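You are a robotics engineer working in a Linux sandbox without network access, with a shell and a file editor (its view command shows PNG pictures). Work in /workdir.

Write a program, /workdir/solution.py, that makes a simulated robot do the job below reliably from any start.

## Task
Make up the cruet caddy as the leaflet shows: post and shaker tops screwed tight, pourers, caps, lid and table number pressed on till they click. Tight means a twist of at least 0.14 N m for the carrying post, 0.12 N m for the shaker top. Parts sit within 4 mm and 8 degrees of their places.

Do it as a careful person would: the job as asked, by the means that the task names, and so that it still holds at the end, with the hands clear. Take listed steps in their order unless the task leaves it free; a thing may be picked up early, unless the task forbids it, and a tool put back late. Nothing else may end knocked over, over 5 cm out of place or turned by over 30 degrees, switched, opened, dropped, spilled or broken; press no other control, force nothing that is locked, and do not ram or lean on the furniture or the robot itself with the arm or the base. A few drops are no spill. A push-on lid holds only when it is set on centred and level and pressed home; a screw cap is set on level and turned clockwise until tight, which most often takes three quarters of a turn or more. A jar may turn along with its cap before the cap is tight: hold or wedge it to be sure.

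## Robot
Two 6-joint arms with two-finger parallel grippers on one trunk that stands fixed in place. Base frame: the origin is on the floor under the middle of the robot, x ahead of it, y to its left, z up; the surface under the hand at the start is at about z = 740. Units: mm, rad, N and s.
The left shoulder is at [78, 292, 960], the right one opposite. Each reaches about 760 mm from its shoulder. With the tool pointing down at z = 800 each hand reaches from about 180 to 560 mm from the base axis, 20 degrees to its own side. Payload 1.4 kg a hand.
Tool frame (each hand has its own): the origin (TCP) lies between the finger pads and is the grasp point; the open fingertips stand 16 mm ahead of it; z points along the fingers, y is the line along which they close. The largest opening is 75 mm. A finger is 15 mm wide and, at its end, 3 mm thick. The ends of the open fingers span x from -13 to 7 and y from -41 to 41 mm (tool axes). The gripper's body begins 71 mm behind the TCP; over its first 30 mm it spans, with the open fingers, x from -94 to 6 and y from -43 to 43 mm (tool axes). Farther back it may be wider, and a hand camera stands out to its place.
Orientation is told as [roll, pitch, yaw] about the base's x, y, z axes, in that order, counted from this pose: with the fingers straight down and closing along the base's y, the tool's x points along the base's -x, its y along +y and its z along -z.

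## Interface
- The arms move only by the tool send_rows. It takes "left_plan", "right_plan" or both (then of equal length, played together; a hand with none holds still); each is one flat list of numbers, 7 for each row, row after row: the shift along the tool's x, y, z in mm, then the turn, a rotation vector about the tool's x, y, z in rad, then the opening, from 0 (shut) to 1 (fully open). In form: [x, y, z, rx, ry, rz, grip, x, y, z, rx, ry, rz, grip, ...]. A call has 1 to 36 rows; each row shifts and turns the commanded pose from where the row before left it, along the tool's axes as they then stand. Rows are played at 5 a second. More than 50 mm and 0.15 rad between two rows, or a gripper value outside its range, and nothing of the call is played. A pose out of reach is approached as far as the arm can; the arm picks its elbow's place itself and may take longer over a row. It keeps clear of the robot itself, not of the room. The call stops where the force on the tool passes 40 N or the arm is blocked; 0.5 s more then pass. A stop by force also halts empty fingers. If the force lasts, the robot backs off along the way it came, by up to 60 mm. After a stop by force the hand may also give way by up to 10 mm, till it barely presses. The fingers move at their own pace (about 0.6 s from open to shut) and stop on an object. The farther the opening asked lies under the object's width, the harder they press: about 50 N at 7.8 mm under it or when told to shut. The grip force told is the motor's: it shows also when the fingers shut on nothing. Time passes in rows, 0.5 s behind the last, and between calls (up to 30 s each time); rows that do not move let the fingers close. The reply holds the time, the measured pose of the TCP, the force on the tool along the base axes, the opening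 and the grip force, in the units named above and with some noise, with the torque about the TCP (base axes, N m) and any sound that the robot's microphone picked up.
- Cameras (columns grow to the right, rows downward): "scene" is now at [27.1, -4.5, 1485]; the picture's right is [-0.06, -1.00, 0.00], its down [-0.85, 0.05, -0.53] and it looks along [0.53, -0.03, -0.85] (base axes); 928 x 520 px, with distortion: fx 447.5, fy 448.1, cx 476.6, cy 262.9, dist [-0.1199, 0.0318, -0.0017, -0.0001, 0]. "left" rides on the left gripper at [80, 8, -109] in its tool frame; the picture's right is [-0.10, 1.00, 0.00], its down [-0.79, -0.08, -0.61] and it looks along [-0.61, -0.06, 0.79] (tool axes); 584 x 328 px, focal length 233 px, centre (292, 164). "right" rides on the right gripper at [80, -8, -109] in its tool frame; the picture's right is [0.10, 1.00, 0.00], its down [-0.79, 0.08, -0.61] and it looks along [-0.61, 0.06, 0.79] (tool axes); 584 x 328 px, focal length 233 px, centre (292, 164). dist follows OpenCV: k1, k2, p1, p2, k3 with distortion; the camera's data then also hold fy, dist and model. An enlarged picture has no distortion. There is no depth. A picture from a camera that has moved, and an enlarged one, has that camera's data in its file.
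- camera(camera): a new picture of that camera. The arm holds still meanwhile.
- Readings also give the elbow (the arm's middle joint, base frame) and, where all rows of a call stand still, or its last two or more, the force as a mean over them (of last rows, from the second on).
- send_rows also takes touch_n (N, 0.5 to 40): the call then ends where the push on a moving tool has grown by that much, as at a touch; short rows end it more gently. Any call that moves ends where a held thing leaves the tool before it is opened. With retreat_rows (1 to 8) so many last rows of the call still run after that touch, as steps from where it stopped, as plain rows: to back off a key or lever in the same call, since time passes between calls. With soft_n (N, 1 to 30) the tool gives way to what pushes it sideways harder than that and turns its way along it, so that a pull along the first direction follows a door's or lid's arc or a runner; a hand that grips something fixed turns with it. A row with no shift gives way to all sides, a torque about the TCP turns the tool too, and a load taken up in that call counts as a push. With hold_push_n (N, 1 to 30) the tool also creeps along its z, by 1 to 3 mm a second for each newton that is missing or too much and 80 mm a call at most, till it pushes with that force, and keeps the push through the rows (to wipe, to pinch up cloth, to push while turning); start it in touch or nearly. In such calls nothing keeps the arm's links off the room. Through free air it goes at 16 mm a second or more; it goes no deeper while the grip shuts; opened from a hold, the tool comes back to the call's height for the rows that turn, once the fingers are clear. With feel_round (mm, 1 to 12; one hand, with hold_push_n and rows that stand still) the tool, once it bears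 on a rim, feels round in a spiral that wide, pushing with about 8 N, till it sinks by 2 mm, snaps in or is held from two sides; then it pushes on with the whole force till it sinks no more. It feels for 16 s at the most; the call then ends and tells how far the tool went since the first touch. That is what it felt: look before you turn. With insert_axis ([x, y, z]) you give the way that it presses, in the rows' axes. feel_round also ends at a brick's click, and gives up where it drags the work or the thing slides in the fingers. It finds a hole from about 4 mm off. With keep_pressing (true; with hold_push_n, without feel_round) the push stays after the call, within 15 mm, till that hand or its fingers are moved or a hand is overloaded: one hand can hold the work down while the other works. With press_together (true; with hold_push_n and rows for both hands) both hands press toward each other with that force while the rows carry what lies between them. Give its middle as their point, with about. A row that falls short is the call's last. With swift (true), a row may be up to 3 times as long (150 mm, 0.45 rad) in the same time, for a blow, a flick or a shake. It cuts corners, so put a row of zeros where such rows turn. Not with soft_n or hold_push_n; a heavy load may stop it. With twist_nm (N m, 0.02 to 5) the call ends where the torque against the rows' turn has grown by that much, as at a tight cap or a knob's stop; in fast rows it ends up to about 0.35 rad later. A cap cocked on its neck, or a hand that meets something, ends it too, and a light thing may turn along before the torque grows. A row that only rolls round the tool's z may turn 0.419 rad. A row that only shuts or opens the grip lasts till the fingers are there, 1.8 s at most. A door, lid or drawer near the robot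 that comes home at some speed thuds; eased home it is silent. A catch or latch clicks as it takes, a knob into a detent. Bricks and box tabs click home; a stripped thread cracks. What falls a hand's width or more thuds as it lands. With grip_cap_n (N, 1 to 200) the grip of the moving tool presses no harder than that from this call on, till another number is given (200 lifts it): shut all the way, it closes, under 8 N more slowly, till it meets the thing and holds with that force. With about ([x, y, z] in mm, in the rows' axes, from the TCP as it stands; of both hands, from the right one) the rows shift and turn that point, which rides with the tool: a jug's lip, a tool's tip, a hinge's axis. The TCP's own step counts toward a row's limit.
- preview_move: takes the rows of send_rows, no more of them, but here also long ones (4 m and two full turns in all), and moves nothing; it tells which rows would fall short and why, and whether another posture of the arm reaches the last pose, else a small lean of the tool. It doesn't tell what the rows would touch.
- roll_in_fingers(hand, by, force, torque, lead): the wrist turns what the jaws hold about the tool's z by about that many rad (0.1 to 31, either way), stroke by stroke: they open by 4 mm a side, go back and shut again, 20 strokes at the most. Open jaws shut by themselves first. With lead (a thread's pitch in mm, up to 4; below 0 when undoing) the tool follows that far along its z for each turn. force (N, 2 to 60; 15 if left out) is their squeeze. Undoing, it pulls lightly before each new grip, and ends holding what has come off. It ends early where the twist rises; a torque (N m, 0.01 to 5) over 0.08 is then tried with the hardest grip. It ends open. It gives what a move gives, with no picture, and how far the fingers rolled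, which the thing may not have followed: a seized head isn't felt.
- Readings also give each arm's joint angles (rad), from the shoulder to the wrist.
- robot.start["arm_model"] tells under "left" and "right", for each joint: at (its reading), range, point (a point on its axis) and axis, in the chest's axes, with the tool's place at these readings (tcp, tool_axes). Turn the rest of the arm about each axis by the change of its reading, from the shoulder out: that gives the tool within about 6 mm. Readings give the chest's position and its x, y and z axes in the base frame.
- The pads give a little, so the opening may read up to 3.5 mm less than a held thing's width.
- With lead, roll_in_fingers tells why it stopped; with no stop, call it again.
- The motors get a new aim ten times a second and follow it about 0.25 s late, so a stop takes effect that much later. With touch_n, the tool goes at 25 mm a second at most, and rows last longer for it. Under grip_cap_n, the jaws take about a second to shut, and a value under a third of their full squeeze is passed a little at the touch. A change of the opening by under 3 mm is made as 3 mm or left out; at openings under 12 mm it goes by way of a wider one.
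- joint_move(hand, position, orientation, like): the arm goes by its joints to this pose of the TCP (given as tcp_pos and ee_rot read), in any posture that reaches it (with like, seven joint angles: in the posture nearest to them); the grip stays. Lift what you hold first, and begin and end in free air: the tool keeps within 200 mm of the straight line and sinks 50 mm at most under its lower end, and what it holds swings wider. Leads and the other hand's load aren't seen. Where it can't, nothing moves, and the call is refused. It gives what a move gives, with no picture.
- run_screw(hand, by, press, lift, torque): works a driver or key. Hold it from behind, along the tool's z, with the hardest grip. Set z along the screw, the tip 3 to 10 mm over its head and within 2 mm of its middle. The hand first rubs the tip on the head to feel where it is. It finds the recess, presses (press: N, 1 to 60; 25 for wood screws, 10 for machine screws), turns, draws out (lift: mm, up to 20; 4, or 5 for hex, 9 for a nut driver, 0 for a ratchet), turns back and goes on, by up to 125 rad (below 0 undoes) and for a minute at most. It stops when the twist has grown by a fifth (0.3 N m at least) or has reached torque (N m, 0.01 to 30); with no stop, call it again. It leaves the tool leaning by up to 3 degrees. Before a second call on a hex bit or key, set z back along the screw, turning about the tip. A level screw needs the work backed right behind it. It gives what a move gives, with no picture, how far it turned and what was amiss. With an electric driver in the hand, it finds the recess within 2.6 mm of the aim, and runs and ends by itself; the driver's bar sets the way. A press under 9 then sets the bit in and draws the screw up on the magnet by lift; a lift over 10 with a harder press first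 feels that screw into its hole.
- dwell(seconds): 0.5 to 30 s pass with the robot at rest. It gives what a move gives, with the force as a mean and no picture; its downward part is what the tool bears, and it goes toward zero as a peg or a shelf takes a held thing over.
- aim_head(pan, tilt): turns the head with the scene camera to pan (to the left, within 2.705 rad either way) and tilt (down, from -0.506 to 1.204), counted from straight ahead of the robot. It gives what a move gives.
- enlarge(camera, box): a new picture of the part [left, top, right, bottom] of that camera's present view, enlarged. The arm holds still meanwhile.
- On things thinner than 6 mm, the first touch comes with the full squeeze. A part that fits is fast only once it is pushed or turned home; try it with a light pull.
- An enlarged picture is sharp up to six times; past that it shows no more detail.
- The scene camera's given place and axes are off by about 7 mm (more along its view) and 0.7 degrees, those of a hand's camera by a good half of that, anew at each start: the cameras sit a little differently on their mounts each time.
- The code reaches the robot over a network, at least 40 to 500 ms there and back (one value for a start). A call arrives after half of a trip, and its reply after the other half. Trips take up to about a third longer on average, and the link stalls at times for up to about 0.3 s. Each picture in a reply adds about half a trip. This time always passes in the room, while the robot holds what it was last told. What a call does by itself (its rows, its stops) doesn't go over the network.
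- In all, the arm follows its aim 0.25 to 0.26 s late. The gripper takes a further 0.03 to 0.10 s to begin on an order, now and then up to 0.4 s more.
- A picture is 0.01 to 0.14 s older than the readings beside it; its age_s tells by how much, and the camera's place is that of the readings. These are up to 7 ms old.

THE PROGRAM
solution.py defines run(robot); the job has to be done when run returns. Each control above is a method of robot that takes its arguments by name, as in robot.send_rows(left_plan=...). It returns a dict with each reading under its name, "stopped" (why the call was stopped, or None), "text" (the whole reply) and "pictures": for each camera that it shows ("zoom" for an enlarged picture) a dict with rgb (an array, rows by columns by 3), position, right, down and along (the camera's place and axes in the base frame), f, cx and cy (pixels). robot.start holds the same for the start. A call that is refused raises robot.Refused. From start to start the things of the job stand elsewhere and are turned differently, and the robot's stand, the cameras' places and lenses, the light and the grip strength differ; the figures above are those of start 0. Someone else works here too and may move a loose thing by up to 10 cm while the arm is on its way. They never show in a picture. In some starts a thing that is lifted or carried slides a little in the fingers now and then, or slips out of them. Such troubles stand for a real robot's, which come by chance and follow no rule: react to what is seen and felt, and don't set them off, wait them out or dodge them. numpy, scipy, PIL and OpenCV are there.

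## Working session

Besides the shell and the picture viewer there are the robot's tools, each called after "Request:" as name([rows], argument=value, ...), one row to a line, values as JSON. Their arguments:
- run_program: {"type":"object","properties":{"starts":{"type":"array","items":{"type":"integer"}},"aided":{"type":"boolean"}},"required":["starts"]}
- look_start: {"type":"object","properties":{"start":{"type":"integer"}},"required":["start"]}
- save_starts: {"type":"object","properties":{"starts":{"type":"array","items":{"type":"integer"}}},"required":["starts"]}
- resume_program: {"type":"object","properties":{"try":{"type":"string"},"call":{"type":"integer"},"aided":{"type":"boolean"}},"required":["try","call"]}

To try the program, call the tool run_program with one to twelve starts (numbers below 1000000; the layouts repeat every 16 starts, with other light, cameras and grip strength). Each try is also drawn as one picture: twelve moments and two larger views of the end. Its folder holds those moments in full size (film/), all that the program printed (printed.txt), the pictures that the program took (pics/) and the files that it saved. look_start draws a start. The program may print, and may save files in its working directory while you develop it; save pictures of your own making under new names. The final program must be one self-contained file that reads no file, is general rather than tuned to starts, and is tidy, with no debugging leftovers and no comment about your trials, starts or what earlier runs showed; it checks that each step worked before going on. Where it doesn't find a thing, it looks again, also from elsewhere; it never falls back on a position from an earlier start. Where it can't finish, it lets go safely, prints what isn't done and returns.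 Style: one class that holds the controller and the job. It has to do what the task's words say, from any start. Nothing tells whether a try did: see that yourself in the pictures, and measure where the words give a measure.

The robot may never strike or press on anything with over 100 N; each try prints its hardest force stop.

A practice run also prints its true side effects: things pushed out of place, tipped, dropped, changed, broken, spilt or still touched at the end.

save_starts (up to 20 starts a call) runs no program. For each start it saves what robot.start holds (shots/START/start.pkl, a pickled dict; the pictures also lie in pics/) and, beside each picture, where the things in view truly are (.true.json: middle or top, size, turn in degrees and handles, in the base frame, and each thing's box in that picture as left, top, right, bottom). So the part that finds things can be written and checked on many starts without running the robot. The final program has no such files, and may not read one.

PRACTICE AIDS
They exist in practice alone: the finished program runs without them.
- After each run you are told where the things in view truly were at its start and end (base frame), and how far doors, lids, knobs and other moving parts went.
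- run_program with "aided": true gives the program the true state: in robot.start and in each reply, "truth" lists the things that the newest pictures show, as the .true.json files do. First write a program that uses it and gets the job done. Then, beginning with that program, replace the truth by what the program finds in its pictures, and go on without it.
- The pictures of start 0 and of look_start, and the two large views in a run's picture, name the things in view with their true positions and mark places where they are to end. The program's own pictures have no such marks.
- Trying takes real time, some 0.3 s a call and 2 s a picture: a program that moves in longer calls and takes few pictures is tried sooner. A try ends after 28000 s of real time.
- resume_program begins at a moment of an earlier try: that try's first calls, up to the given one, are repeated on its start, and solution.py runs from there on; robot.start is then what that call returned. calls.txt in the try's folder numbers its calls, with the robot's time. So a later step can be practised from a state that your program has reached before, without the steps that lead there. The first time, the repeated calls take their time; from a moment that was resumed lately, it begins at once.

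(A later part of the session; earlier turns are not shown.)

```bash
cd /workdir; cat src/b_shapes.py src/c_vision.py
```

```text
# ---------------------------------------------------------------------------------------------
# The parts. Each has its origin in the middle of its underside and z up, as it stands at the end.
# ---------------------------------------------------------------------------------------------
def box_corners(low, high):
    return np.array([(x, y, z) for x in (low[0], high[0]) for y in (low[1], high[1])
                     for z in (low[2], high[2])], float)


def box_lines(low, high):
    corners = box_corners(low, high)
    return [(corners[i], corners[i | bit]) for i in range(8) for bit in (1, 2, 4) if not i & bit]


def level_frame(x, y, z, length, width):
    lines = box_lines((x - length / 2, y - width / 2, z), (x + length / 2, y + width / 2, z + 1))
    return [(start, end) for start, end in lines if start[2] == end[2] == z]


def centred_box(length, width, height):
    return (-length / 2, -width / 2, 0), (length / 2, width / 2, height)


def make_shape(profile=(), creases=(), boxes=(), hulls=(), rings=(), lines=(), colour=None, spots=None):
    """A profile of (radius, height) turned about z, boxes and convex hulls, and the edges that show.

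    Creases are circles round z, rings level circles elsewhere; spots are points that show the colour.
    """
    profile = np.array(profile, float).reshape(-1, 2)
    solids = [box_corners(*box) for box in boxes] + [np.array(hull, float) for hull in hulls]
    rim = np.concatenate(solids + [np.c_[profile[:, :1] * way[:2], profile[:, 1]] for way in (X, -X, Y, -Y)])
    middle = (rim.min(0) + rim.max(0)) / 2
    circle = turn(Z, np.arange(16) * np.pi / 8)[:, :3, 0]
    drums = [np.concatenate([radius * circle + z * Z for radius, z in ends]) for ends in zip(profile, profile[1:])]
    return Record(
        cones=np.hstack([profile[:-1], profile[1:]]), boxes=np.array(boxes, float),
        hulls=[np.unique(ConvexHull(solid).equations.round(6), axis=0) for solid in solids],
        rings=[(0, 0, z, radius) for radius, z in creases] + list(rings),
        lines=[np.array(line, float) for line in lines], colour=colour, spots=spots, rim=rim, skin=solids + drums,
        middle=middle, radius=np.linalg.norm(rim - middle, axis=1).max(), height=rim[:, 2].max())


def turned_shape(profile, creases, colour, coloured, stripes=()):
    """A turned part; creases are indices of its profile, coloured is (radius, from, to)."""
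    radius, low, high = coloured
    spots = [(radius * np.cos(2.4 * i), radius * np.sin(2.4 * i), z) for i, z in enumerate(np.linspace(low, high, 24))]
    stripes = [(np.max(profile, 0)[0] + 0.2, z) for z in stripes]
    return make_shape(profile, [profile[i] for i in creases] + stripes, colour=colour, spots=np.array(spots))


def box_shape(size, colour, lines=(), coloured=None, **more):
    box = centred_box(*size)
    low, high = np.array(coloured or box, float)
    spots = low + (high - low) * (0.1 + 0.8 * (np.outer(np.arange(48) + 0.5, [1 / 48, 0.618, 0.755]) % 1))
    return make_shape(boxes=[box], lines=box_lines(*box) + list(lines), colour=colour, spots=spots, **more)


# ---------------------------------------------------------------------------------------------
# Seeing: the outline of a known shape is laid over a picture and moved till it meets the edges.
# ---------------------------------------------------------------------------------------------
def camera_pose(picture):
    pose = shift(picture["position"])
    pose[:3, :3] = Rotation.from_matrix(np.transpose([picture[axis] for axis in ("right", "down", "along")])).as_matrix()
    return pose


def plain_view(camera, picture):
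    """A picture's lens and its place as given; the pose is the place as far as it is known."""
    rgb = picture["rgb"].astype(np.float32)
    return Record(camera=camera, rgb=rgb, size=np.array(rgb.shape[1::-1]), f=picture["f"], levels={},
                  centre=np.array([picture["cx"], picture["cy"]]), bulge=np.array(picture.get("dist", (0, 0)))[:2],
                  given=camera_pose(picture), pose=camera_pose(picture),
                  faint=2.0 + 0.6 * np.median(np.abs(rgb[2:] - rgb[:-2]).mean(-1)))


def raw_pixels(view, points):
    """Where points lie in a camera's whole view, with its distortion, or else on its border."""
    flat = np.clip((project(view, points)[0] - view.centre) / view.f, -1.5, 1.5)
    squares = np.sum(flat ** 2, -1, keepdims=True)
    return np.clip(flat * (1 + view.bulge[0] * squares + view.bulge[1] * squares ** 2) * view.f + view.centre, 0, view.size)


def box_round(view, points, most):
    """The part of a camera's whole view that shows the points, enlarged so many times at most."""
    pixels = raw_pixels(view, points)
    size = view.size * np.clip(np.max((np.ptp(pixels, axis=0) + 8) / view.size), 1 / most, 1)
    low = np.clip((pixels.min(0) + pixels.max(0) - size) / 2, 0, view.size - size)
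    return np.r_[low, np.minimum(low + size, view.size)].tolist()


def lens_matrix(view):
    """Maps a direction in the base frame to its pixel, counted as OpenCV does."""
    return np.array([[view.f, 0, view.centre[0] - 0.5], [0, view.f, view.centre[1] - 0.5], Z]) @ view.given[:3, :3].T


def pieced(tiles, whole, points, zoom):
    """One view of the points, made of enlarged tiles of a camera's whole view."""
    pixels = project(whole, points)[0] * zoom
    size = np.ptp(pixels, axis=0).astype(int)
    view = changed(whole, f=whole.f * zoom, centre=whole.centre * zoom - pixels.min(0), size=size, levels={},
                   faint=np.median([tile.faint for tile in tiles]))
    total = np.zeros((size[1], size[0], 4), np.float32)
    for tile in tiles:
        weight = np.outer(*[np.minimum(np.arange(count), np.arange(count)[::-1]) + 0.01 for count in tile.size[::-1]])
        layers = np.dstack([tile.rgb * weight[..., None], weight]).astype(np.float32)
        total += cv2.warpPerspective(layers, lens_matrix(view) @ np.linalg.inv(lens_matrix(tile)), tuple(size.tolist()))
    view.rgb = total[..., :3] / np.maximum(total[..., 3:], 1e-6)
    return view


def project(view, points):
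    """Pixels and depths of points in a view, whose pose has the axes right, down and along."""
    local = carry(inverse(view.pose), points)
    depth = np.maximum(local[..., 2], 1.0)
    return local[..., :2] / depth[..., None] * view.f + view.centre, depth


def in_frame(view, pixels, border=3):
    return np.all((pixels >= border) & (pixels < view.size - 1 - border), -1)


def on_level(view, pixels, height):
    """Where the rays through these pixels meet a level plane."""
    flat = (np.asarray(pixels, float) - view.centre) / view.f
    rays = np.concatenate([flat, np.ones(flat.shape[:-1] + (1,))], -1) @ view.pose[:3, :3].T
    length = (height - view.pose[2, 3]) / np.minimum(rays[..., 2:], -1e-3)
    return view.pose[:3, 3] + rays * length


def outline(shape, eye, pitch):
    """Points on a shape's creases and limbs as seen from eye, and their directions."""
    points, tangents = [], []
    for x, y, z, radius in shape.rings:
        angle = np.linspace(0, 2 * np.pi, max(8, int(2 * np.pi * radius / pitch)), endpoint=False)
        radial = np.stack([np.cos(angle), np.sin(angle), 0 * angle], -1)
        points.append([x, y, z] + radius * radial)
        tangents.append(np.cross(Z, radial))
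    lines = list(shape.lines)
    for r0, z0, r1, z1 in shape.cones[shape.cones[:, 3] > shape.cones[:, 1]]:
        cosine = (r0 + (r1 - r0) / (z1 - z0) * (eye[2] - z0)) / max(np.hypot(*eye[:2]), 1e-6)
        if abs(cosine) < 1:
            for angle in heading(eye) + np.arccos(cosine) * np.array([-1, 1]):
                radial = np.array([np.cos(angle), np.sin(angle), 0])
                lines.append((r0 * radial + z0 * Z, r1 * radial + z1 * Z))
    for start, end in lines:
        count = max(1, int(np.linalg.norm(end - start) / pitch))
        points.append(start + np.outer((np.arange(count) + 0.5) / count, end - start))
        tangents.append(np.tile(unit(end - start), (count, 1)))
    return np.concatenate(points), np.concatenate(tangents)


def hidden_by(thing, points, eye, grow=0.0):
    """Which points the thing, made larger by grow, hides from the eye."""
    if hasattr(thing, "balls"):
        ways, offsets = unit(eye - points), thing.balls[:, :3] - points[:, None]
        along = np.clip(np.einsum("pbi,pi->pb", offsets, ways), 0, np.linalg.norm(eye - points, axis=1)[:, None])
        return np.any(np.linalg.norm(offsets - along[..., None] * ways[:, None], axis=-1) < thing.balls[:, 3] + grow, 1)
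    to_local = inverse(thing.pose)
    start = carry(to_local, points)
    way = unit(carry(to_local, eye) - start)
    hidden = np.zeros(len(points), bool)
    along = np.sum((thing.shape.middle - start) * way, -1)
    miss = np.linalg.norm(start + way * np.maximum(along, 0)[:, None] - thing.shape.middle, axis=-1)
    near = miss < thing.shape.radius + grow
    if not near.any():
        return hidden
    start, way, hit = start[near], way[near], np.zeros(near.sum(), bool)
    with np.errstate(divide="ignore", invalid="ignore"):
        for planes in thing.shape.hulls:
            rate = way @ planes[:, :3].T
            depth = -(start @ planes[:, :3].T + planes[:, 3] + 0.3 - grow) / rate
            enter = np.where(rate < 0, depth, 0).max(-1)
            leave = np.where(rate >= 0, depth, 1e9).min(-1)
            hit |= leave > np.maximum(enter, 0)
        if len(thing.shape.cones):
            r0, z0, r1, z1 = thing.shape.cones.T
            (x, y, z), (dx, dy, dz) = start.T[..., None], way.T[..., None]
            slope = (r1 - r0) / np.where(z1 == z0, 1, z1 - z0)
            radius = r0 + slope * (z - z0) + np.sign(z1 - z0) * (grow - 0.2)
            a = dx ** 2 + dy ** 2 - (slope * dz) ** 2
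            b = x * dx + y * dy - radius * slope * dz
            root = np.sqrt(b ** 2 - a * (x ** 2 + y ** 2 - radius ** 2))
            for t in ((-b - root) / a, (-b + root) / a):
                hit |= ((t > 0.7) & ((z + t * dz - z0) * (z + t * dz - z1) < 0)).any(-1)
            t = (z0 - z) / dz
            radius = np.hypot(x + t * dx, y + t * dy)
            hit |= ((z1 == z0) & (t > 0.7) & ((radius - r0) * (radius - r1) < 0)).any(-1)
    hidden[near] = hit
    return hidden


def in_sight(view, points, blockers):
    pixels, depth = project(view, points)
    seen = in_frame(view, pixels) & (depth > 20)
    for thing in blockers:
        if seen.any():
            seen[seen] = ~hidden_by(thing, points[seen], view.pose[:3, 3], 1.5)
    return seen


def contour(view, thing, blockers=(), spacing=4.0):
    """The visible outline of a thing: points in its own frame, their pixels and pixel normals."""
    eye = view.pose[:3, 3]
    distance = np.linalg.norm(carry(thing.pose, thing.shape.middle) - eye)
    pitch = max(spacing * distance / view.f, thing.shape.radius / 40)
    local, tangents = outline(thing.shape, carry(inverse(thing.pose), eye), pitch)
    points = carry(thing.pose, local)
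    seen = in_sight(view, points, [other for other in blockers if other.name != thing.name])
    seen[seen] = ~hidden_by(thing, points[seen], eye)
    pixels = project(view, points[seen])[0]
    along = unit(project(view, carry(thing.pose, (local + 0.1 * tangents)[seen]))[0] - pixels)
    return local[seen], pixels, along[:, ::-1] * [1, -1]


def edges_across(view, pixels, normals, reach):
    """Offsets and strengths (0 to 1) of the clearest edges along each normal."""
    offsets = np.arange(-reach - 3, reach + 3.1, 0.5)
    profile = 0
    for side in (-2.4, -1.2, 0, 1.2, 2.4):
        line = pixels + side * normals[:, ::-1] * [1, -1]
        grid = (line[:, None] + offsets[:, None] * normals[:, None] - 0.5).astype(np.float32)
        profile = profile + cv2.remap(view.rgb, grid, None, cv2.INTER_LINEAR, borderMode=cv2.BORDER_REPLICATE) / 5
    slope = np.linalg.norm(2 * gaussian_filter1d(profile, 1.6, axis=1, order=1), axis=-1)[:, 5:-5]
    left, middle, right = slope[:, :-2], slope[:, 1:-1], slope[:, 2:]
    peaks = np.where((middle > left) & (middle >= right), middle, 0)
    place = offsets[6:-6] + 0.25 * (right - left) / np.maximum(2 * middle - left - right, 1e-6)
    best = np.argsort(-peaks, axis=1)[:, :5]
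    strength = np.take_along_axis(peaks, best, 1) ** 2
    return np.take_along_axis(place, best, 1), strength / (strength + view.faint ** 2)


def pixel_slopes(view, thing, points, directions):
    """How far the points' pixels move along the directions, for each part of a step of the thing."""
    pixels, depth = project(view, points)
    sideways = np.sum(directions * (pixels - view.centre), -1, keepdims=True) / view.f
    across = np.hstack([directions, -sideways]) @ view.pose[:3, :3].T * (view.f / depth)[:, None]
    return np.hstack([across, np.cross(points - thing.pose[:3, 3], across)])


def fit(view, thing, blockers, guess, reach):
    """Moves a thing from a guessed pose, within its spread, till its outline meets the edges.

    The copy that comes back tells how much of the outline was in sight (seen) and found (support),
    how unlikely the move is (surprise), and the picture's information and pull at that pose.
    """
    moved = changed(thing, pose=guess, support=0.0, surprise=0.0)
    for span in (reach, max(reach / 2, 3), 3):
        local, pixels, normals = contour(view, moved, blockers)
        moved.seen = len(local)
        if moved.seen < 8:
            return changed(moved, support=0.0)
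        offsets, strengths = edges_across(view, pixels, normals, np.ceil(span))
        targets = offsets + np.sum(pixels * normals, -1)[:, None]
        for width in np.geomspace(span * 0.7, max(span * 0.25, 0.9), 4):
            points = carry(moved.pose, local)
            pixels, depth = project(view, points)
            misses = targets - np.sum(pixels * normals, -1)[:, None]
            votes = strengths * np.exp(-0.5 * (misses / width) ** 2)
            total = votes.sum(-1)
            miss = np.sum(votes * misses, -1) / (total + 1e-9)
            weight = total / (total + 0.3) / (width ** 2 + (0.4 * view.f / depth) ** 2)
            slopes = pixel_slopes(view, moved, points, normals)
            moved.information = slopes.T @ (slopes * weight[:, None])
            wish = slopes.T @ (weight * miss) + moved.information @ step_between(thing.pose, moved.pose)
            moved.pull = np.linalg.solve(np.eye(6) + moved.information @ thing.spread, wish)
            moved.pose = nudged(thing.pose, thing.spread @ moved.pull)
    slack = np.hypot(1.0, 0.2 * view.f / depth)[:, None]
    moved.support = float((strengths * np.exp(-0.5 * (misses / slack) ** 2)).max(-1).mean())
    moved.surprise = float(moved.pull @ thing.spread @ moved.pull)
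    return moved


def shape_doubt(view, thing):
    """How far off a fit may be because the shape is not exact: mostly along the line of sight."""
    middle = shift(carry(thing.pose, thing.shape.middle))
    ray, radius = middle[:3, 3] - view.pose[:3, 3], thing.shape.radius
    doubt = spread(0.15, 0.15 / radius / DEG)
    doubt[:3, :3] += np.outer(ray, ray) * (0.15 / radius) ** 2
    return lever(middle, thing.pose) @ doubt @ lever(middle, thing.pose).T


def shrunk(view, factor):
    """The view at a smaller size, with maps of how clear an edge is for eight directions of its normal."""
    if factor not in view.levels:
        small = cv2.resize(view.rgb, None, fx=1 / factor, fy=1 / factor, interpolation=cv2.INTER_AREA)
        smooth = cv2.GaussianBlur(small, (0, 0), 0.9)
        gx, gy = cv2.Sobel(smooth, -1, 1, 0) / 8, cv2.Sobel(smooth, -1, 0, 1) / 8
        xx, xy, yy = (cv2.GaussianBlur(part.sum(-1), (0, 0), 0.8) for part in (gx * gx, gx * gy, gy * gy))
        maps = [np.maximum(((xx - yy) * np.cos(angle) + 2 * xy * np.sin(angle)) / (xx + yy + view.faint ** 2), 0)
                for angle in np.arange(8) * np.pi / 4]
        view.levels[factor] = changed(
            view, rgb=small, f=view.f / factor, centre=view.centre / factor, size=np.array(small.shape[1::-1]),
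            edges=[cv2.GaussianBlur((aligned ** 2).astype(np.float32), (0, 0), 0.8) for aligned in maps])
    return view.levels[factor]


def mean_over(maps, layers, pixels, reach):
    """Mean of the maps' values at the pixels, for each shift of them up to reach."""
    total = np.zeros((2 * reach + 1, 2 * reach + 1), np.float32)
    for layer, (u, v) in zip(layers, pixels.astype(int)):
        top, left = max(v - reach, 0), max(u - reach, 0)
        part = maps[layer][top:max(v + reach + 1, 0), left:max(u + reach + 1, 0)]
        row, column = top - v + reach, left - u + reach
        total[row:row + part.shape[0], column:column + part.shape[1]] += part
    return total / max(len(pixels), 1)


def edge_scores(view, pixels, normals, reach):
    return mean_over(view.edges, np.round(heading(normals) * 8 / np.pi).astype(int) % 8, pixels, reach)


def guesses(view, thing, blockers):
    """Likely poses of a thing within its spread, and how many pixels off they may still be."""
    local, pixels, normals = contour(view, thing, blockers)
    if len(local) < 8:
        return [], 0
    points = carry(thing.pose, local)
    slopes = pixel_slopes(view, thing, points, normals)
    if np.mean(np.sum(slopes @ thing.spread * slopes, -1)) < 1.5 ** 2:
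        return [thing.pose], 5
    sliding = pixel_slopes(view, thing, np.tile(points.mean(0), (2, 1)), np.eye(2))
    firmness = np.linalg.inv(sliding @ thing.spread @ sliding.T + 0.01 * np.eye(2))
    gain = thing.spread @ sliding.T @ firmness
    sizes, ways = np.linalg.eigh(thing.spread - gain @ sliding @ thing.spread)
    ways = ways * np.sqrt(np.maximum(sizes, 0))
    _, sizes, mixes = np.linalg.svd(slopes @ ways / np.sqrt(len(local)), full_matrices=False)
    factor = int(np.clip(min(max(sizes[0] / 3, view.f / project(view, points[0])[1] / 1.5), pixels.std(0).max() / 9), 1, 4))
    small = shrunk(view, factor)
    reach = int(min(3.5 / np.sqrt(np.linalg.eigvalsh(firmness)[0]) / factor + 2, 150))
    shifts = factor * np.stack(np.meshgrid(*[np.arange(-reach, reach + 1)] * 2), -1)
    counts = np.minimum(np.round(1.1 * sizes[:3] / factor), (6, 2, 1)).astype(int)
    found = []
    for amounts in product(*[np.linspace(-2.5, 2.5, 2 * count + 1) if count else [0] for count in counts]):
        if np.dot(amounts, amounts) < 9:
            pose = nudged(thing.pose, ways @ mixes[:3].T @ amounts)
            _, pixels, normals = contour(small, changed(thing, pose=pose), blockers, 3.0)
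            score = edge_scores(small, pixels, normals, reach)
            score -= 0.006 * (np.sum(shifts @ firmness * shifts, -1) + np.dot(amounts, amounts))
            peaks = np.where(score == maximum_filter(score, 7), score, -1).ravel()
            found += [(peaks[i], nudged(pose, gain @ shifts.reshape(-1, 2)[i])) for i in np.argsort(-peaks)[:3]]
    found.sort(key=lambda candidate: -candidate[0])
    return [pose for score, pose in found[:4] if score > 0.7 * found[0][0]], 3 + 3 * factor


def find(view, thing, blockers):
    """The best fit of a thing in a view, or None where it is out of sight."""
    poses, reach = guesses(view, thing, blockers)
    fits = [fit(view, thing, blockers, pose, reach) for pose in poses]
    return max(fits, key=lambda found: found.support - 0.004 * found.surprise, default=None)


def resting(kind, lying=False):
    """How a thing rests on the table, with its middle over the origin."""
    shape = SHAPES[kind]
    if lying:
        return shift((TABLE + shape.rim[:, 0].max()) * Z) @ turn(Y, np.pi / 2) @ shift(-shape.middle)
    return shift((TABLE + 4 * (kind in ("menu", "post"))) * Z) @ turn(X, -0.49 * (kind == "leaflet"))


def sunflower(count, inner, outer):
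    """Points spread evenly over a level ring."""
    turns = np.arange(count)
    radii = np.sqrt(np.linspace(inner ** 2, outer ** 2, count))
    return radii[:, None] * np.stack([np.cos(2.4 * turns), np.sin(2.4 * turns), 0 * turns], -1)


def tones(rgb):
    """Brightness, redness and blueness, as logarithms."""
    return np.log(rgb + 6.0) @ np.array([[1 / 3, 1, 0], [1 / 3, -1, -1], [1 / 3, 0, 1]])


def tones_at(view, points, blockers):
    u, v = project(view, points[in_sight(view, points, blockers)])[0].astype(int).T
    return tones(view.rgb[v, u])


def table_tone(view, spot, radius, blockers):
    """The table's tone round a spot, or None where too little of the table shows there."""
    seen = tones_at(view, sunflower(120, radius, radius + 110) + [*spot[:2], TABLE], blockers)
    seen = seen[np.abs(seen[:, 1:] - view.table[1:]).max(1) < 0.06]
    return np.median(seen, axis=0) if len(seen) > 15 else None


def colour_miss(view, thing, blockers):
    """How far a thing's colour, taken against the table round it, is from what it should be; 1 is usual."""
    others = [other for other in blockers if other.name != thing.name]
    seen = tones_at(view, carry(thing.pose, thing.shape.spots), others)
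    table = table_tone(view, thing.pose[:3, 3], thing.shape.radius, [*others, thing])
    usual, tolerance = COLOURS[thing.shape.colour]
    return np.inf if table is None or len(seen) < 4 else np.abs((np.median(seen, axis=0) - table - usual) / tolerance).max()


def unexplained(view, factor, known):
    """The edge maps and tones of a view at a smaller size, without what the known things account for."""
    small = shrunk(view, factor)
    free = np.ones(small.rgb.shape[:2], np.float32)
    for thing in known:
        for part in thing.shape.skin:
            pixels, depth = project(small, carry(thing.pose, part))
            if depth.min() > 20:
                hull = cv2.convexHull(pixels.round().astype(np.int32))
                cv2.fillConvexPoly(free, hull, 0)
                cv2.polylines(free, [hull], True, 0, 2)
    return changed(small, edges=[edges * free for edges in small.edges], free=free)


def candidates(view, thing, spots, cell, blockers):
    """Places round the spots where a resting thing, turned any way, meets edges and its colour; the best first."""
    round_about = is_turned(thing) and abs(thing.pose[2, 2]) > 0.99
    spins = NO_SPIN if round_about else SPINS if thing.kind != "leaflet" else turn(Z, np.arange(-120, -59, 5) * DEG)
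    usual, tolerance = COLOURS[thing.shape.colour]
    levels, found = {}, []
    for spot in spots:
        table = table_tone(view, spot, 0, blockers)
        if table is None or thing.kind == "leaflet" and spot[0] < 600:
            continue
        scale = view.f / np.linalg.norm(spot - view.pose[:3, 3])
        factor = int(2 ** np.clip(np.round(np.log2(scale * thing.shape.radius / 20)), 0, 3))
        if factor not in levels:
            levels[factor] = unexplained(view, factor, [other for other in blockers if hasattr(other, "shape")])
        small, reach = levels[factor], int(0.6 * cell * scale / factor) + 1
        anchor, span = project(small, spot)[0], reach + 3 * thing.shape.radius * scale / factor
        low, high = (np.clip(anchor + way * span, 0, small.size).astype(int) for way in (-1, 1))
        crop = np.s_[low[1]:high[1], low[0]:high[0]]
        tint = small.free[crop] / (1 + np.sum(((tones(small.rgb[crop]) - table - usual) / tolerance) ** 4, -1) / 3)
        for spin in spins:
            pose = shift(spot - TABLE * Z) @ spin @ thing.pose
            _, pixels, normals = contour(small, changed(thing, pose=pose), (), 2.5)
            score, count = edge_scores(small, pixels, normals, reach), len(pixels)
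            if score.max() < 0.03 and spin[0, 0] == 1:
                break
            pixels = project(small, carry(pose, thing.shape.spots[::2]))[0] - low
            score *= (0.4 + mean_over([tint], np.zeros(len(pixels), int), pixels, reach)) * min(count / 20, 1)
            peaks = np.where(score == maximum_filter(score, 9), score, 0)
            for index in np.argpartition(-peaks.ravel(), 2)[:1 + round_about]:
                offset = np.array(np.unravel_index(index, score.shape)[::-1]) - reach
                found.append((peaks.flat[index], shift(on_level(small, anchor + offset, TABLE) - spot) @ pose))
    chosen = []
    for _, pose in sorted(found, key=lambda candidate: -candidate[0])[:200]:
        if len(chosen) < 8 and all(way_length(pose, other) > 12 + 28 * (not round_about) for other in chosen):
            chosen.append(pose)
    return chosen
```

```bash
cd /workdir; cat src/d_arm.py src/e_grasp.py
```

```text
# ---------------------------------------------------------------------------------------------
# The arms: joint angles, how the true hand strays from its readings, and what it would touch.
# ---------------------------------------------------------------------------------------------
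SIDES = {"left": 1, "right": -1}
OTHER = {"left": "right", "right": "left"}
LOWEST = np.array([-2.58, -1.3, 0.45, -1.53, 0.04, -2.05])
HIGHEST = np.array([2.58, 2.05, 3.05, 1.53, 3.10, 2.05])
KNUCKLE = np.array([-44, 0, -166.3])
HAND_CORNERS = np.array([(x, y, -76, 47) for x in (-81, -7) for y in (-33, 33)]
                        + [(0, -35, 8, 34), (0, 35, 8, 34), (85, 0, -122, 41), (*KNUCKLE, 59)])
FINGERTIP = 16.0
FULLY_OPEN = 75.0
COMPLIANCE = 1e-3 / np.array([88, 250, 250, 10.6, 10.5, 10])
FRICTION = np.array([0.07, 0.19, 0.21, 0.35, 0.26, 0.35]) * DEG
ROW_WEIGHTS = np.array([1, 1, 1, 150, 150, 150.0])


def arm_base(side):
    return np.array([60.0, 300.0 * side, 960.0])


def parked_tool(side):
    return shift(arm_base(side)) @ turn(Z, 75 * DEG * side) @ shift([270, 0, 40]) @ DOWN


def read_tool(reply, hand):
    pose = shift(reply[hand + "_tcp_pos"])
    pose[:3, :3] = Rotation.from_euler("xyz", reply[hand + "_ee_rot"]).as_matrix()
    return pose @ DOWN


def posture(side, tool):
    """Joint angles, axes and pivots for tool poses."""
    tool_x, tool_z = tool[..., :3, 0], tool[..., :3, 2]
    knuckle = carry(tool, KNUCKLE)
    radial = unit((knuckle - arm_base(side)) * [1, 1, 0])
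    across = np.cross(Z, radial)
    swing = np.arcsin(np.clip(np.sum(tool_z * across, -1), -1, 1))
    pitch = np.arctan2(np.sum(tool_z * radial, -1), -tool_z[..., 2])[..., None]
    hinge = np.cos(pitch) * radial + np.sin(pitch) * Z
    roll = np.arctan2(np.sum(np.cross(hinge, tool_x) * tool_z, -1), -np.sum(hinge * tool_x, -1))
    wrist = knuckle - 74 * (np.sin(pitch) * radial - np.cos(pitch) * Z)
    shoulder = arm_base(side) + 20 * radial
    out, up = np.sum((wrist - shoulder) * radial, -1), wrist[..., 2] - shoulder[..., 2]
    upper, fore = 264.0, np.hypot(245, 60)
    bend = np.arccos(np.clip((out ** 2 + up ** 2 - upper ** 2 - fore ** 2) / (2 * upper * fore), -1, 1))
    lean = np.arctan2(out, up) - np.arctan2(fore * np.sin(bend), upper + fore * np.cos(bend))
    bend = bend + np.arctan2(60, 245)
    elbow = shoulder + upper * (np.sin(lean)[..., None] * radial + np.cos(lean)[..., None] * Z)
    angles = np.stack([-heading(radial), lean, bend, np.pi - pitch[..., 0] - lean - bend, np.pi / 2 + swing, roll], -1)
    return Record(angles=angles, axes=np.stack([Z + 0 * across, across, across, across, hinge, tool_z], -2),
                  pivots=np.stack([shoulder - 20 * radial, shoulder, elbow, wrist, knuckle, knuckle], -2))


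def bent(side, tools, changes):
    """The tool poses after turns about the joints' axes."""
    arm = posture(side, tools)
    for joint in reversed(range(6)):
        pivots = arm.pivots[..., joint, :]
        tools = shift(pivots) @ turn(arm.axes[..., joint, :], changes[..., joint]) @ shift(-pivots) @ tools
    return tools


def leads_for_push(side, tools, point):
    """How far each soft joint must aim ahead for a point of the tool to push straight down with 1 N."""
    arm = posture(side, tools)
    return -COMPLIANCE * np.cross(arm.axes, carry(tools, point)[..., None, :] - arm.pivots)[..., 2]


def signed_distance(offsets):
    """Distance to a box or a cylinder, from how far a point lies beyond each pair of its faces."""
    return np.linalg.norm(np.maximum(offsets, 0), axis=-1) + np.minimum(offsets.max(-1), 0)


def leeway(side, readings):
    """How far the joints are from their limits, or the hand from the robot's body at 100 mm a rad."""
    angles = posture(side, readings).angles
    x, y, z = np.moveaxis(carry(readings, HAND_CORNERS[:, :3]), -1, 0)
    trunk = signed_distance(np.stack([x - 150, np.abs(y) - 430, z - 870], -1))
    base = signed_distance(np.stack([np.hypot(x - 60, y - 300 * side) - 60, z - 1040], -1))
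    gap = (np.minimum(trunk, base) - HAND_CORNERS[:, 3]).min(-1)
    return np.minimum(np.minimum(angles - LOWEST, HIGHEST - angles).min(-1), gap / 100)


STRAY_SIZES = np.r_[[2.5 * DEG] * 6, [12] * 3, [0.9 * DEG] * 3, [1.5] * 3, [0.4 * DEG] * 3, [0.8 * DEG] * 3]


def stray_slopes(side, tool):
    """The tool's step for each of an arm's errors: joint zeros, the base's pose, the tool's, and sag."""
    arm = posture(side, tool)
    tip = tool[..., None, :3, 3]
    joints = np.concatenate([np.cross(arm.axes, tip - arm.pivots), arm.axes], -1)
    own, outer = np.swapaxes(tool[..., :3, :3], -1, -2), np.broadcast_to(np.eye(3), tool.shape[:-2] + (3, 3))
    base_turns = np.concatenate([np.cross(outer, tip - arm_base(side)), outer], -1)
    load = np.cross(arm.axes, tip - 100 * own[..., 2:, :] - 44 * own[..., :1, :] - arm.pivots)[..., 2:] / 200
    rows = [joints, np.concatenate([outer, 0 * outer], -1), base_turns, np.concatenate([own, 0 * own], -1),
            np.concatenate([0 * own, own], -1), (joints * load)[..., 2:5, :]]
    return np.swapaxes(np.concatenate(rows, -2), -1, -2)


def finger_section(z):
    """A finger's far edge, inner face and outer face at z, in the tool's frame with the jaws shut."""
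    return (np.interp(z, (-57, -50, -35, 16), (-94, -82, -54, -5.5)), np.interp(z, (-55, 10), (3.5, 0)),
            np.interp(z, (-52, -12, 16), (25.5, 7.9, 3.2)))


def finger_balls():
    balls = []
    for z in (14.7, 11.5, 8, 3, -3, -10, -18, -27, -37, -48, -58):
        far, inner, outer = finger_section(z)
        radius = (outer - inner) / 2
        count = int(np.ceil((6.5 - far) / max(2 * radius, 5)))
        balls += [(x, inner + radius, z, radius) for x in np.linspace(far + radius, 6.5 - radius, count)]
    return np.array(balls)


FINGER_EDGES = [((5.55, 3.28, 14.5), (5.7, 7.75, -11.24)), ((5.7, 7.75, -11.24), (5.97, 14.45, -28)),
                ((5, 0, 15.87), (-5.34, 0, 15.87)), ((-5.34, 0, 15.87), (-19.8, 0.07, 0)),
                ((5.6, 0.2, 15.7), (5.8, 2.4, 15.7))]
FINGER_BALLS = finger_balls()
BODY_BALLS = np.array(
    [(x, y, -76, 14) for x in np.linspace(-81, -7, 4) for y in np.linspace(-33, 33, 4)]
    + [(-44, 0, z, 32) for z in (-105, -135, -165)] + [(-79, 0, -102, 19)]
    + [(x, 0, -124, 8) for x in range(-5, 70, 14)] + [(85, y, -122, 14) for y in (-8, 8)]
    + [(x, y, z, 4.5) for x, z in ((96.3, -123.5), (86, -113), (84, -132)) for y in (-17.5, 0, 17.5)], float)


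def hand_balls(opening):
    fingers = FINGER_BALLS + [0, opening / 2, 0, 0]
    return np.concatenate([fingers, fingers * [1, -1, 1, 1], BODY_BALLS])


def hand_shape(opening):
    """The fingers and the palm, as they stand in the way of a view."""
    hulls = [[(x, way * (opening / 2 + y), z) for z in levels for far, *faces in [finger_section(z)]
              for x in (far + 0.3, 5.4) for y in faces] for way in (-1, 1) for levels in ((16, -12), (-12, -52, -70))]
    lines = [[(x, way * (opening / 2 + y), z) for x, y, z in line] for way in (-1, 1) for line in FINGER_EDGES]
    return changed(make_shape(hulls=hulls, lines=lines), middle=np.zeros(3))


def shape_balls(shape):
    """Balls that fill a shape."""
    balls = []
    for low, high in shape.boxes:
        radius = max((high - low).min() / 2, 3)
        steps = [np.linspace(a + min(radius, (b - a) / 2), b - min(radius, (b - a) / 2), int((b - a) / 18) + 1)
                 for a, b in zip(low, high)]
        balls += [(*point, radius) for point in np.stack(np.meshgrid(*steps), -1).reshape(-1, 3)]
    for r0, z0, r1, z1 in shape.cones[shape.cones[:, 3] > shape.cones[:, 1] + 3]:
        radius = max(r0, r1)
        inset = min(radius, (z1 - z0) / 2)
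        balls += [(0, 0, z, radius) for z in np.linspace(z0 + inset, z1 - inset, int((z1 - z0) / 12) + 1)]
    return np.array(balls)


def distance_to(shape, points):
    """Distance from points, given in the shape's frame, to the shape."""
    offsets = [np.abs(points - (low + high) / 2) - (high - low) / 2 for low, high in shape.boxes]
    radial = np.hypot(points[:, 0], points[:, 1])
    for r0, z0, r1, z1 in shape.cones[shape.cones[:, 3] > shape.cones[:, 1]]:
        offsets.append(np.stack([radial - max(r0, r1), np.abs(points[:, 2] - (z0 + z1) / 2) - (z1 - z0) / 2], -1))
    return np.min([signed_distance(offset) for offset in offsets], 0)


def gap_to(things, centres, radii, enough=40.0):
    """For each set of balls, its gap to the nearest of the things, up to enough."""
    gaps = np.full(centres.shape[:-1], enough)
    radii = np.broadcast_to(radii, gaps.shape)
    low, high = centres.min(-2) - radii.max() - enough, centres.max(-2) + radii.max() + enough
    for thing in things:
        rim = carry(thing.pose, box_corners(thing.shape.rim.min(0), thing.shape.rim.max(0)))
        sets = np.flatnonzero(np.all((rim.max(0) > low) & (rim.min(0) < high), -1))
        outside = np.maximum(rim.min(0) - centres[sets], centres[sets] - rim.max(0)).max(-1)
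        rows, columns = np.nonzero(outside < radii[sets] + enough)
        near = sets[rows], columns
        if len(rows):
            local = carry(inverse(thing.pose), centres[near])
            gaps[near] = np.minimum(gaps[near], distance_to(thing.shape, local) - radii[near])
    return gaps.min(-1)


def arm_balls(side, tools, opening):
    """Centres and radii of balls that fill the hand, the wrist and the forearm at each tool pose."""
    balls, arm = hand_balls(opening), posture(side, tools)
    elbow, wrist, knuckle = arm.pivots[:, 2], arm.pivots[:, 3], arm.pivots[:, 4]
    links = [knuckle + 45 * arm.axes[:, 4], knuckle - 30 * arm.axes[:, 4]]
    links += [wrist + (elbow - wrist) * share for share in (0, 0.25, 0.5, 0.75, 1)]
    return (np.concatenate([carry(tools, balls[:, :3]), np.stack(links, 1)], 1),
            np.r_[balls[:, 3], 48, 35, 50, 55, 60, 60, 60])


def limb_balls(side, tool):
    """Balls that cover an arm from the shoulder to the palm."""
    centres, radii = arm_balls(side, tool[None], 0.0)
    shoulder, elbow = posture(side, tool).pivots[1:3]
    upper = np.c_[np.linspace(shoulder, elbow, 6), np.full(6, 55)]
    return np.concatenate([np.c_[centres[0], radii + 2][2 * len(FINGER_BALLS):], upper])


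def clearance(side, tools, opening, things):
    """The gap from an arm to the things and the table; the fingertips may come close to the table."""
    centres, radii = arm_balls(side, tools, opening)
    above_table = centres[..., 2] - radii - TABLE + np.where(radii < 4, 10, 0)
    return np.minimum(gap_to(things, centres, radii), above_table.min(-1))


def way_length(start, end):
    step = step_between(start, end)
    return np.linalg.norm(step[..., :3], axis=-1) + 150 * np.linalg.norm(step[..., 3:], axis=-1)


def straight(start, end):
    shares = np.linspace(0, 1, int(way_length(start, end) / 8) + 2)
    return nudged(start, np.outer(shares, step_between(start, end)))


def swing(side, start, end):
    """Tool poses from start to end that swing round the arm's base and turn the wrist's joints evenly."""
    ends = np.array([start, end])
    knuckles = carry(ends, KNUCKLE) - arm_base(side)
    wrists = Rotation.from_matrix((turn(Z, -heading(knuckles)) @ ends @ DOWN)[:, :3, :3]).as_euler("YXZ")
    first, last = np.c_[heading(knuckles), np.hypot(*knuckles.T[:2]), knuckles[:, 2], wrists]
    count = int(np.abs(last - first) @ (500, 1, 1, 200, 200, 100) / 14) + 2
    azimuth, radius, height, pitch, sway, roll = np.linspace(first, last, count).T
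    return (shift(arm_base(side)) @ turn(Z, azimuth) @ shift(np.c_[radius, 0 * radius, height])
            @ turn(Y, pitch) @ turn(X, sway) @ turn(Z, roll) @ DOWN @ shift(-KNUCKLE))


def levelled(poses):
    """The poses, each turned the shortest way till its z points up."""
    axes = poses[..., :3, 2]
    return nudged(poses, np.concatenate([0 * axes, unit(np.cross(axes, Z)) * angle_between(axes, Z)[..., None]], -1))


def paced(side, poses, pace):
    """Poses one row apart along a way, at pace mm a row, with a gentle start and end."""
    steps = step_between(poses[:-1], poses[1:])
    joints = np.abs(np.diff(posture(side, poses).angles, axis=0)).max(-1)
    times = np.r_[0, np.cumsum(1e-6 + np.max([np.linalg.norm(steps[:, :3], axis=1) / pace, joints / 0.15,
                                              np.linalg.norm(steps[:, 3:], axis=1) / min(0.14, pace / 120)], 0))]
    count = int(np.ceil(times[-1])) + 3 * int(times[-1] > 1.5)
    speeds = np.minimum(np.minimum(np.arange(1, count + 1), np.arange(count, 0, -1)), 2.5)
    moments = np.cumsum(speeds) / speeds.sum() * times[-1]
    index = np.clip(np.searchsorted(times, moments) - 1, 0, len(steps) - 1)
    return nudged(poses[index], steps[index] * ((moments - times[index]) / np.diff(times)[index])[:, None])


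# ---------------------------------------------------------------------------------------------
# Grasps: tool poses in a part's own frame, each with a cost that says how little it is liked.
# ---------------------------------------------------------------------------------------------
SPINS = turn(Z, np.arange(36) * 10 * DEG)
NO_SPIN = np.eye(4)[None]
PINCH = 8 * Z


def is_turned(thing):
    return len(thing.shape.cones) > 0


def is_upright(thing):
    return thing.pose[2, 2] > 0.8


def leaning_tool(tilt):
    """The tool pointing down, then leant so that it points along x and its camera sinks."""
    return turn(Y, -tilt) @ DOWN


def standing_grasps(kind):
    _, depth, heights = GRIPS[kind]
    grasps, costs = [], []
    for rank, height in enumerate(heights):
        for tilt in (0, 10, 20, 30, 40, 48, 54, 60, 75, -15, -30):
            grasps.append(shift(height * Z) @ leaning_tool(tilt * DEG) @ shift((depth - FINGERTIP) * Z))
            costs.append((tilt / 35) ** 2 + 0.5 * rank)
    return np.array(grasps), np.array(costs)


def flat_grasps(kind):
    _, depth, heights = GRIPS[kind]
    grasps, costs = [], []
    for rank, height in enumerate(heights):
        for tilt in (0, 15, 30, 45, 60, 75, 88, -15, -30, -45, -60):
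            for along in (0, -15, -33, 15, 33):
                if along * tilt <= 0 and (rank == 0 or abs(along) == 33 or tilt == 0):
                    grip = shift([along, 0, height]) @ leaning_tool(tilt * DEG) @ shift((depth - FINGERTIP) * Z)
                    grasps += [grip, turn(Z, np.pi) @ grip]
                    costs += [(tilt / 45) ** 2 + (along / 28) ** 2 + 0.5 * rank] * 2
    return np.array(grasps), np.array(costs)


def lying_grasps(thing):
    """Grasps from above, with the fingertips just off the table and short of the part's underside."""
    width, _, heights = GRIPS[thing.kind]
    middle = carry(thing.pose, heights[-1] * Z)
    rise = min(width / 2 - 1.5 - 2 * (width > 20), 10)
    grasps, costs = [], []
    for tilt in np.array([0, 10, 20, 30, 40, 46, 50, 53, -10, -20, -28, -34]) * DEG:
        down = np.array([np.sin(tilt), 0, np.cos(tilt)])
        corner = np.array([6.25 * np.clip(tilt / 0.5, -1, 1), 0, FINGERTIP])
        pinch = corner - (rise - (6.25 * abs(down[0]) - corner[0] * down[0])) * down
        for end in (0, np.pi):
            facing = turn(Z, heading(thing.pose[:3, 2]) + end)
            grasps.append(inverse(thing.pose) @ shift(middle) @ facing @ leaning_tool(tilt) @ shift(-pinch))
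            costs.append((tilt / 0.7) ** 2)
    return np.array(grasps), np.array(costs)


def grasp_choices(thing):
    """A resting thing's grasps and their costs; for each, the poses from which closing leads to it, and theirs.

    A standing turned part is the same from all sides. Other things turn a little to meet the pads.
    """
    if is_turned(thing) and is_upright(thing):
        grasps, costs = standing_grasps(thing.kind)
        return grasps, costs, SPINS[None] @ grasps[:, None], np.zeros((len(grasps), len(SPINS)))
    if is_turned(thing):
        grasps, costs = lying_grasps(thing)
        skews, middle = np.array([0, 12, -12, 24, -24, 38, -38, 55, -55]) * DEG, shift(GRIPS[thing.kind][2][-1] * Z)
        picks = (middle @ turn(thing.pose[2, :3], skews) @ inverse(middle))[None] @ grasps[:, None]
        return grasps, costs, picks, np.tile((skews / 0.25) ** 2, (len(grasps), 1))
    grasps, costs = flat_grasps(thing.kind)
    skews = np.array([0, 7, -7, 13, -13, 20, -20]) * DEG
    picks = grasps[:, None] @ shift(PINCH) @ turn(X, skews) @ shift(-PINCH)
    leans = np.outer(np.hypot(grasps[:, 0, 0], grasps[:, 1, 0]), skews)
    return grasps, costs, picks, np.where(np.abs(leans) < 14 * DEG, (leans / 0.1) ** 2 + (skews / 0.22) ** 2, np.inf)
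```

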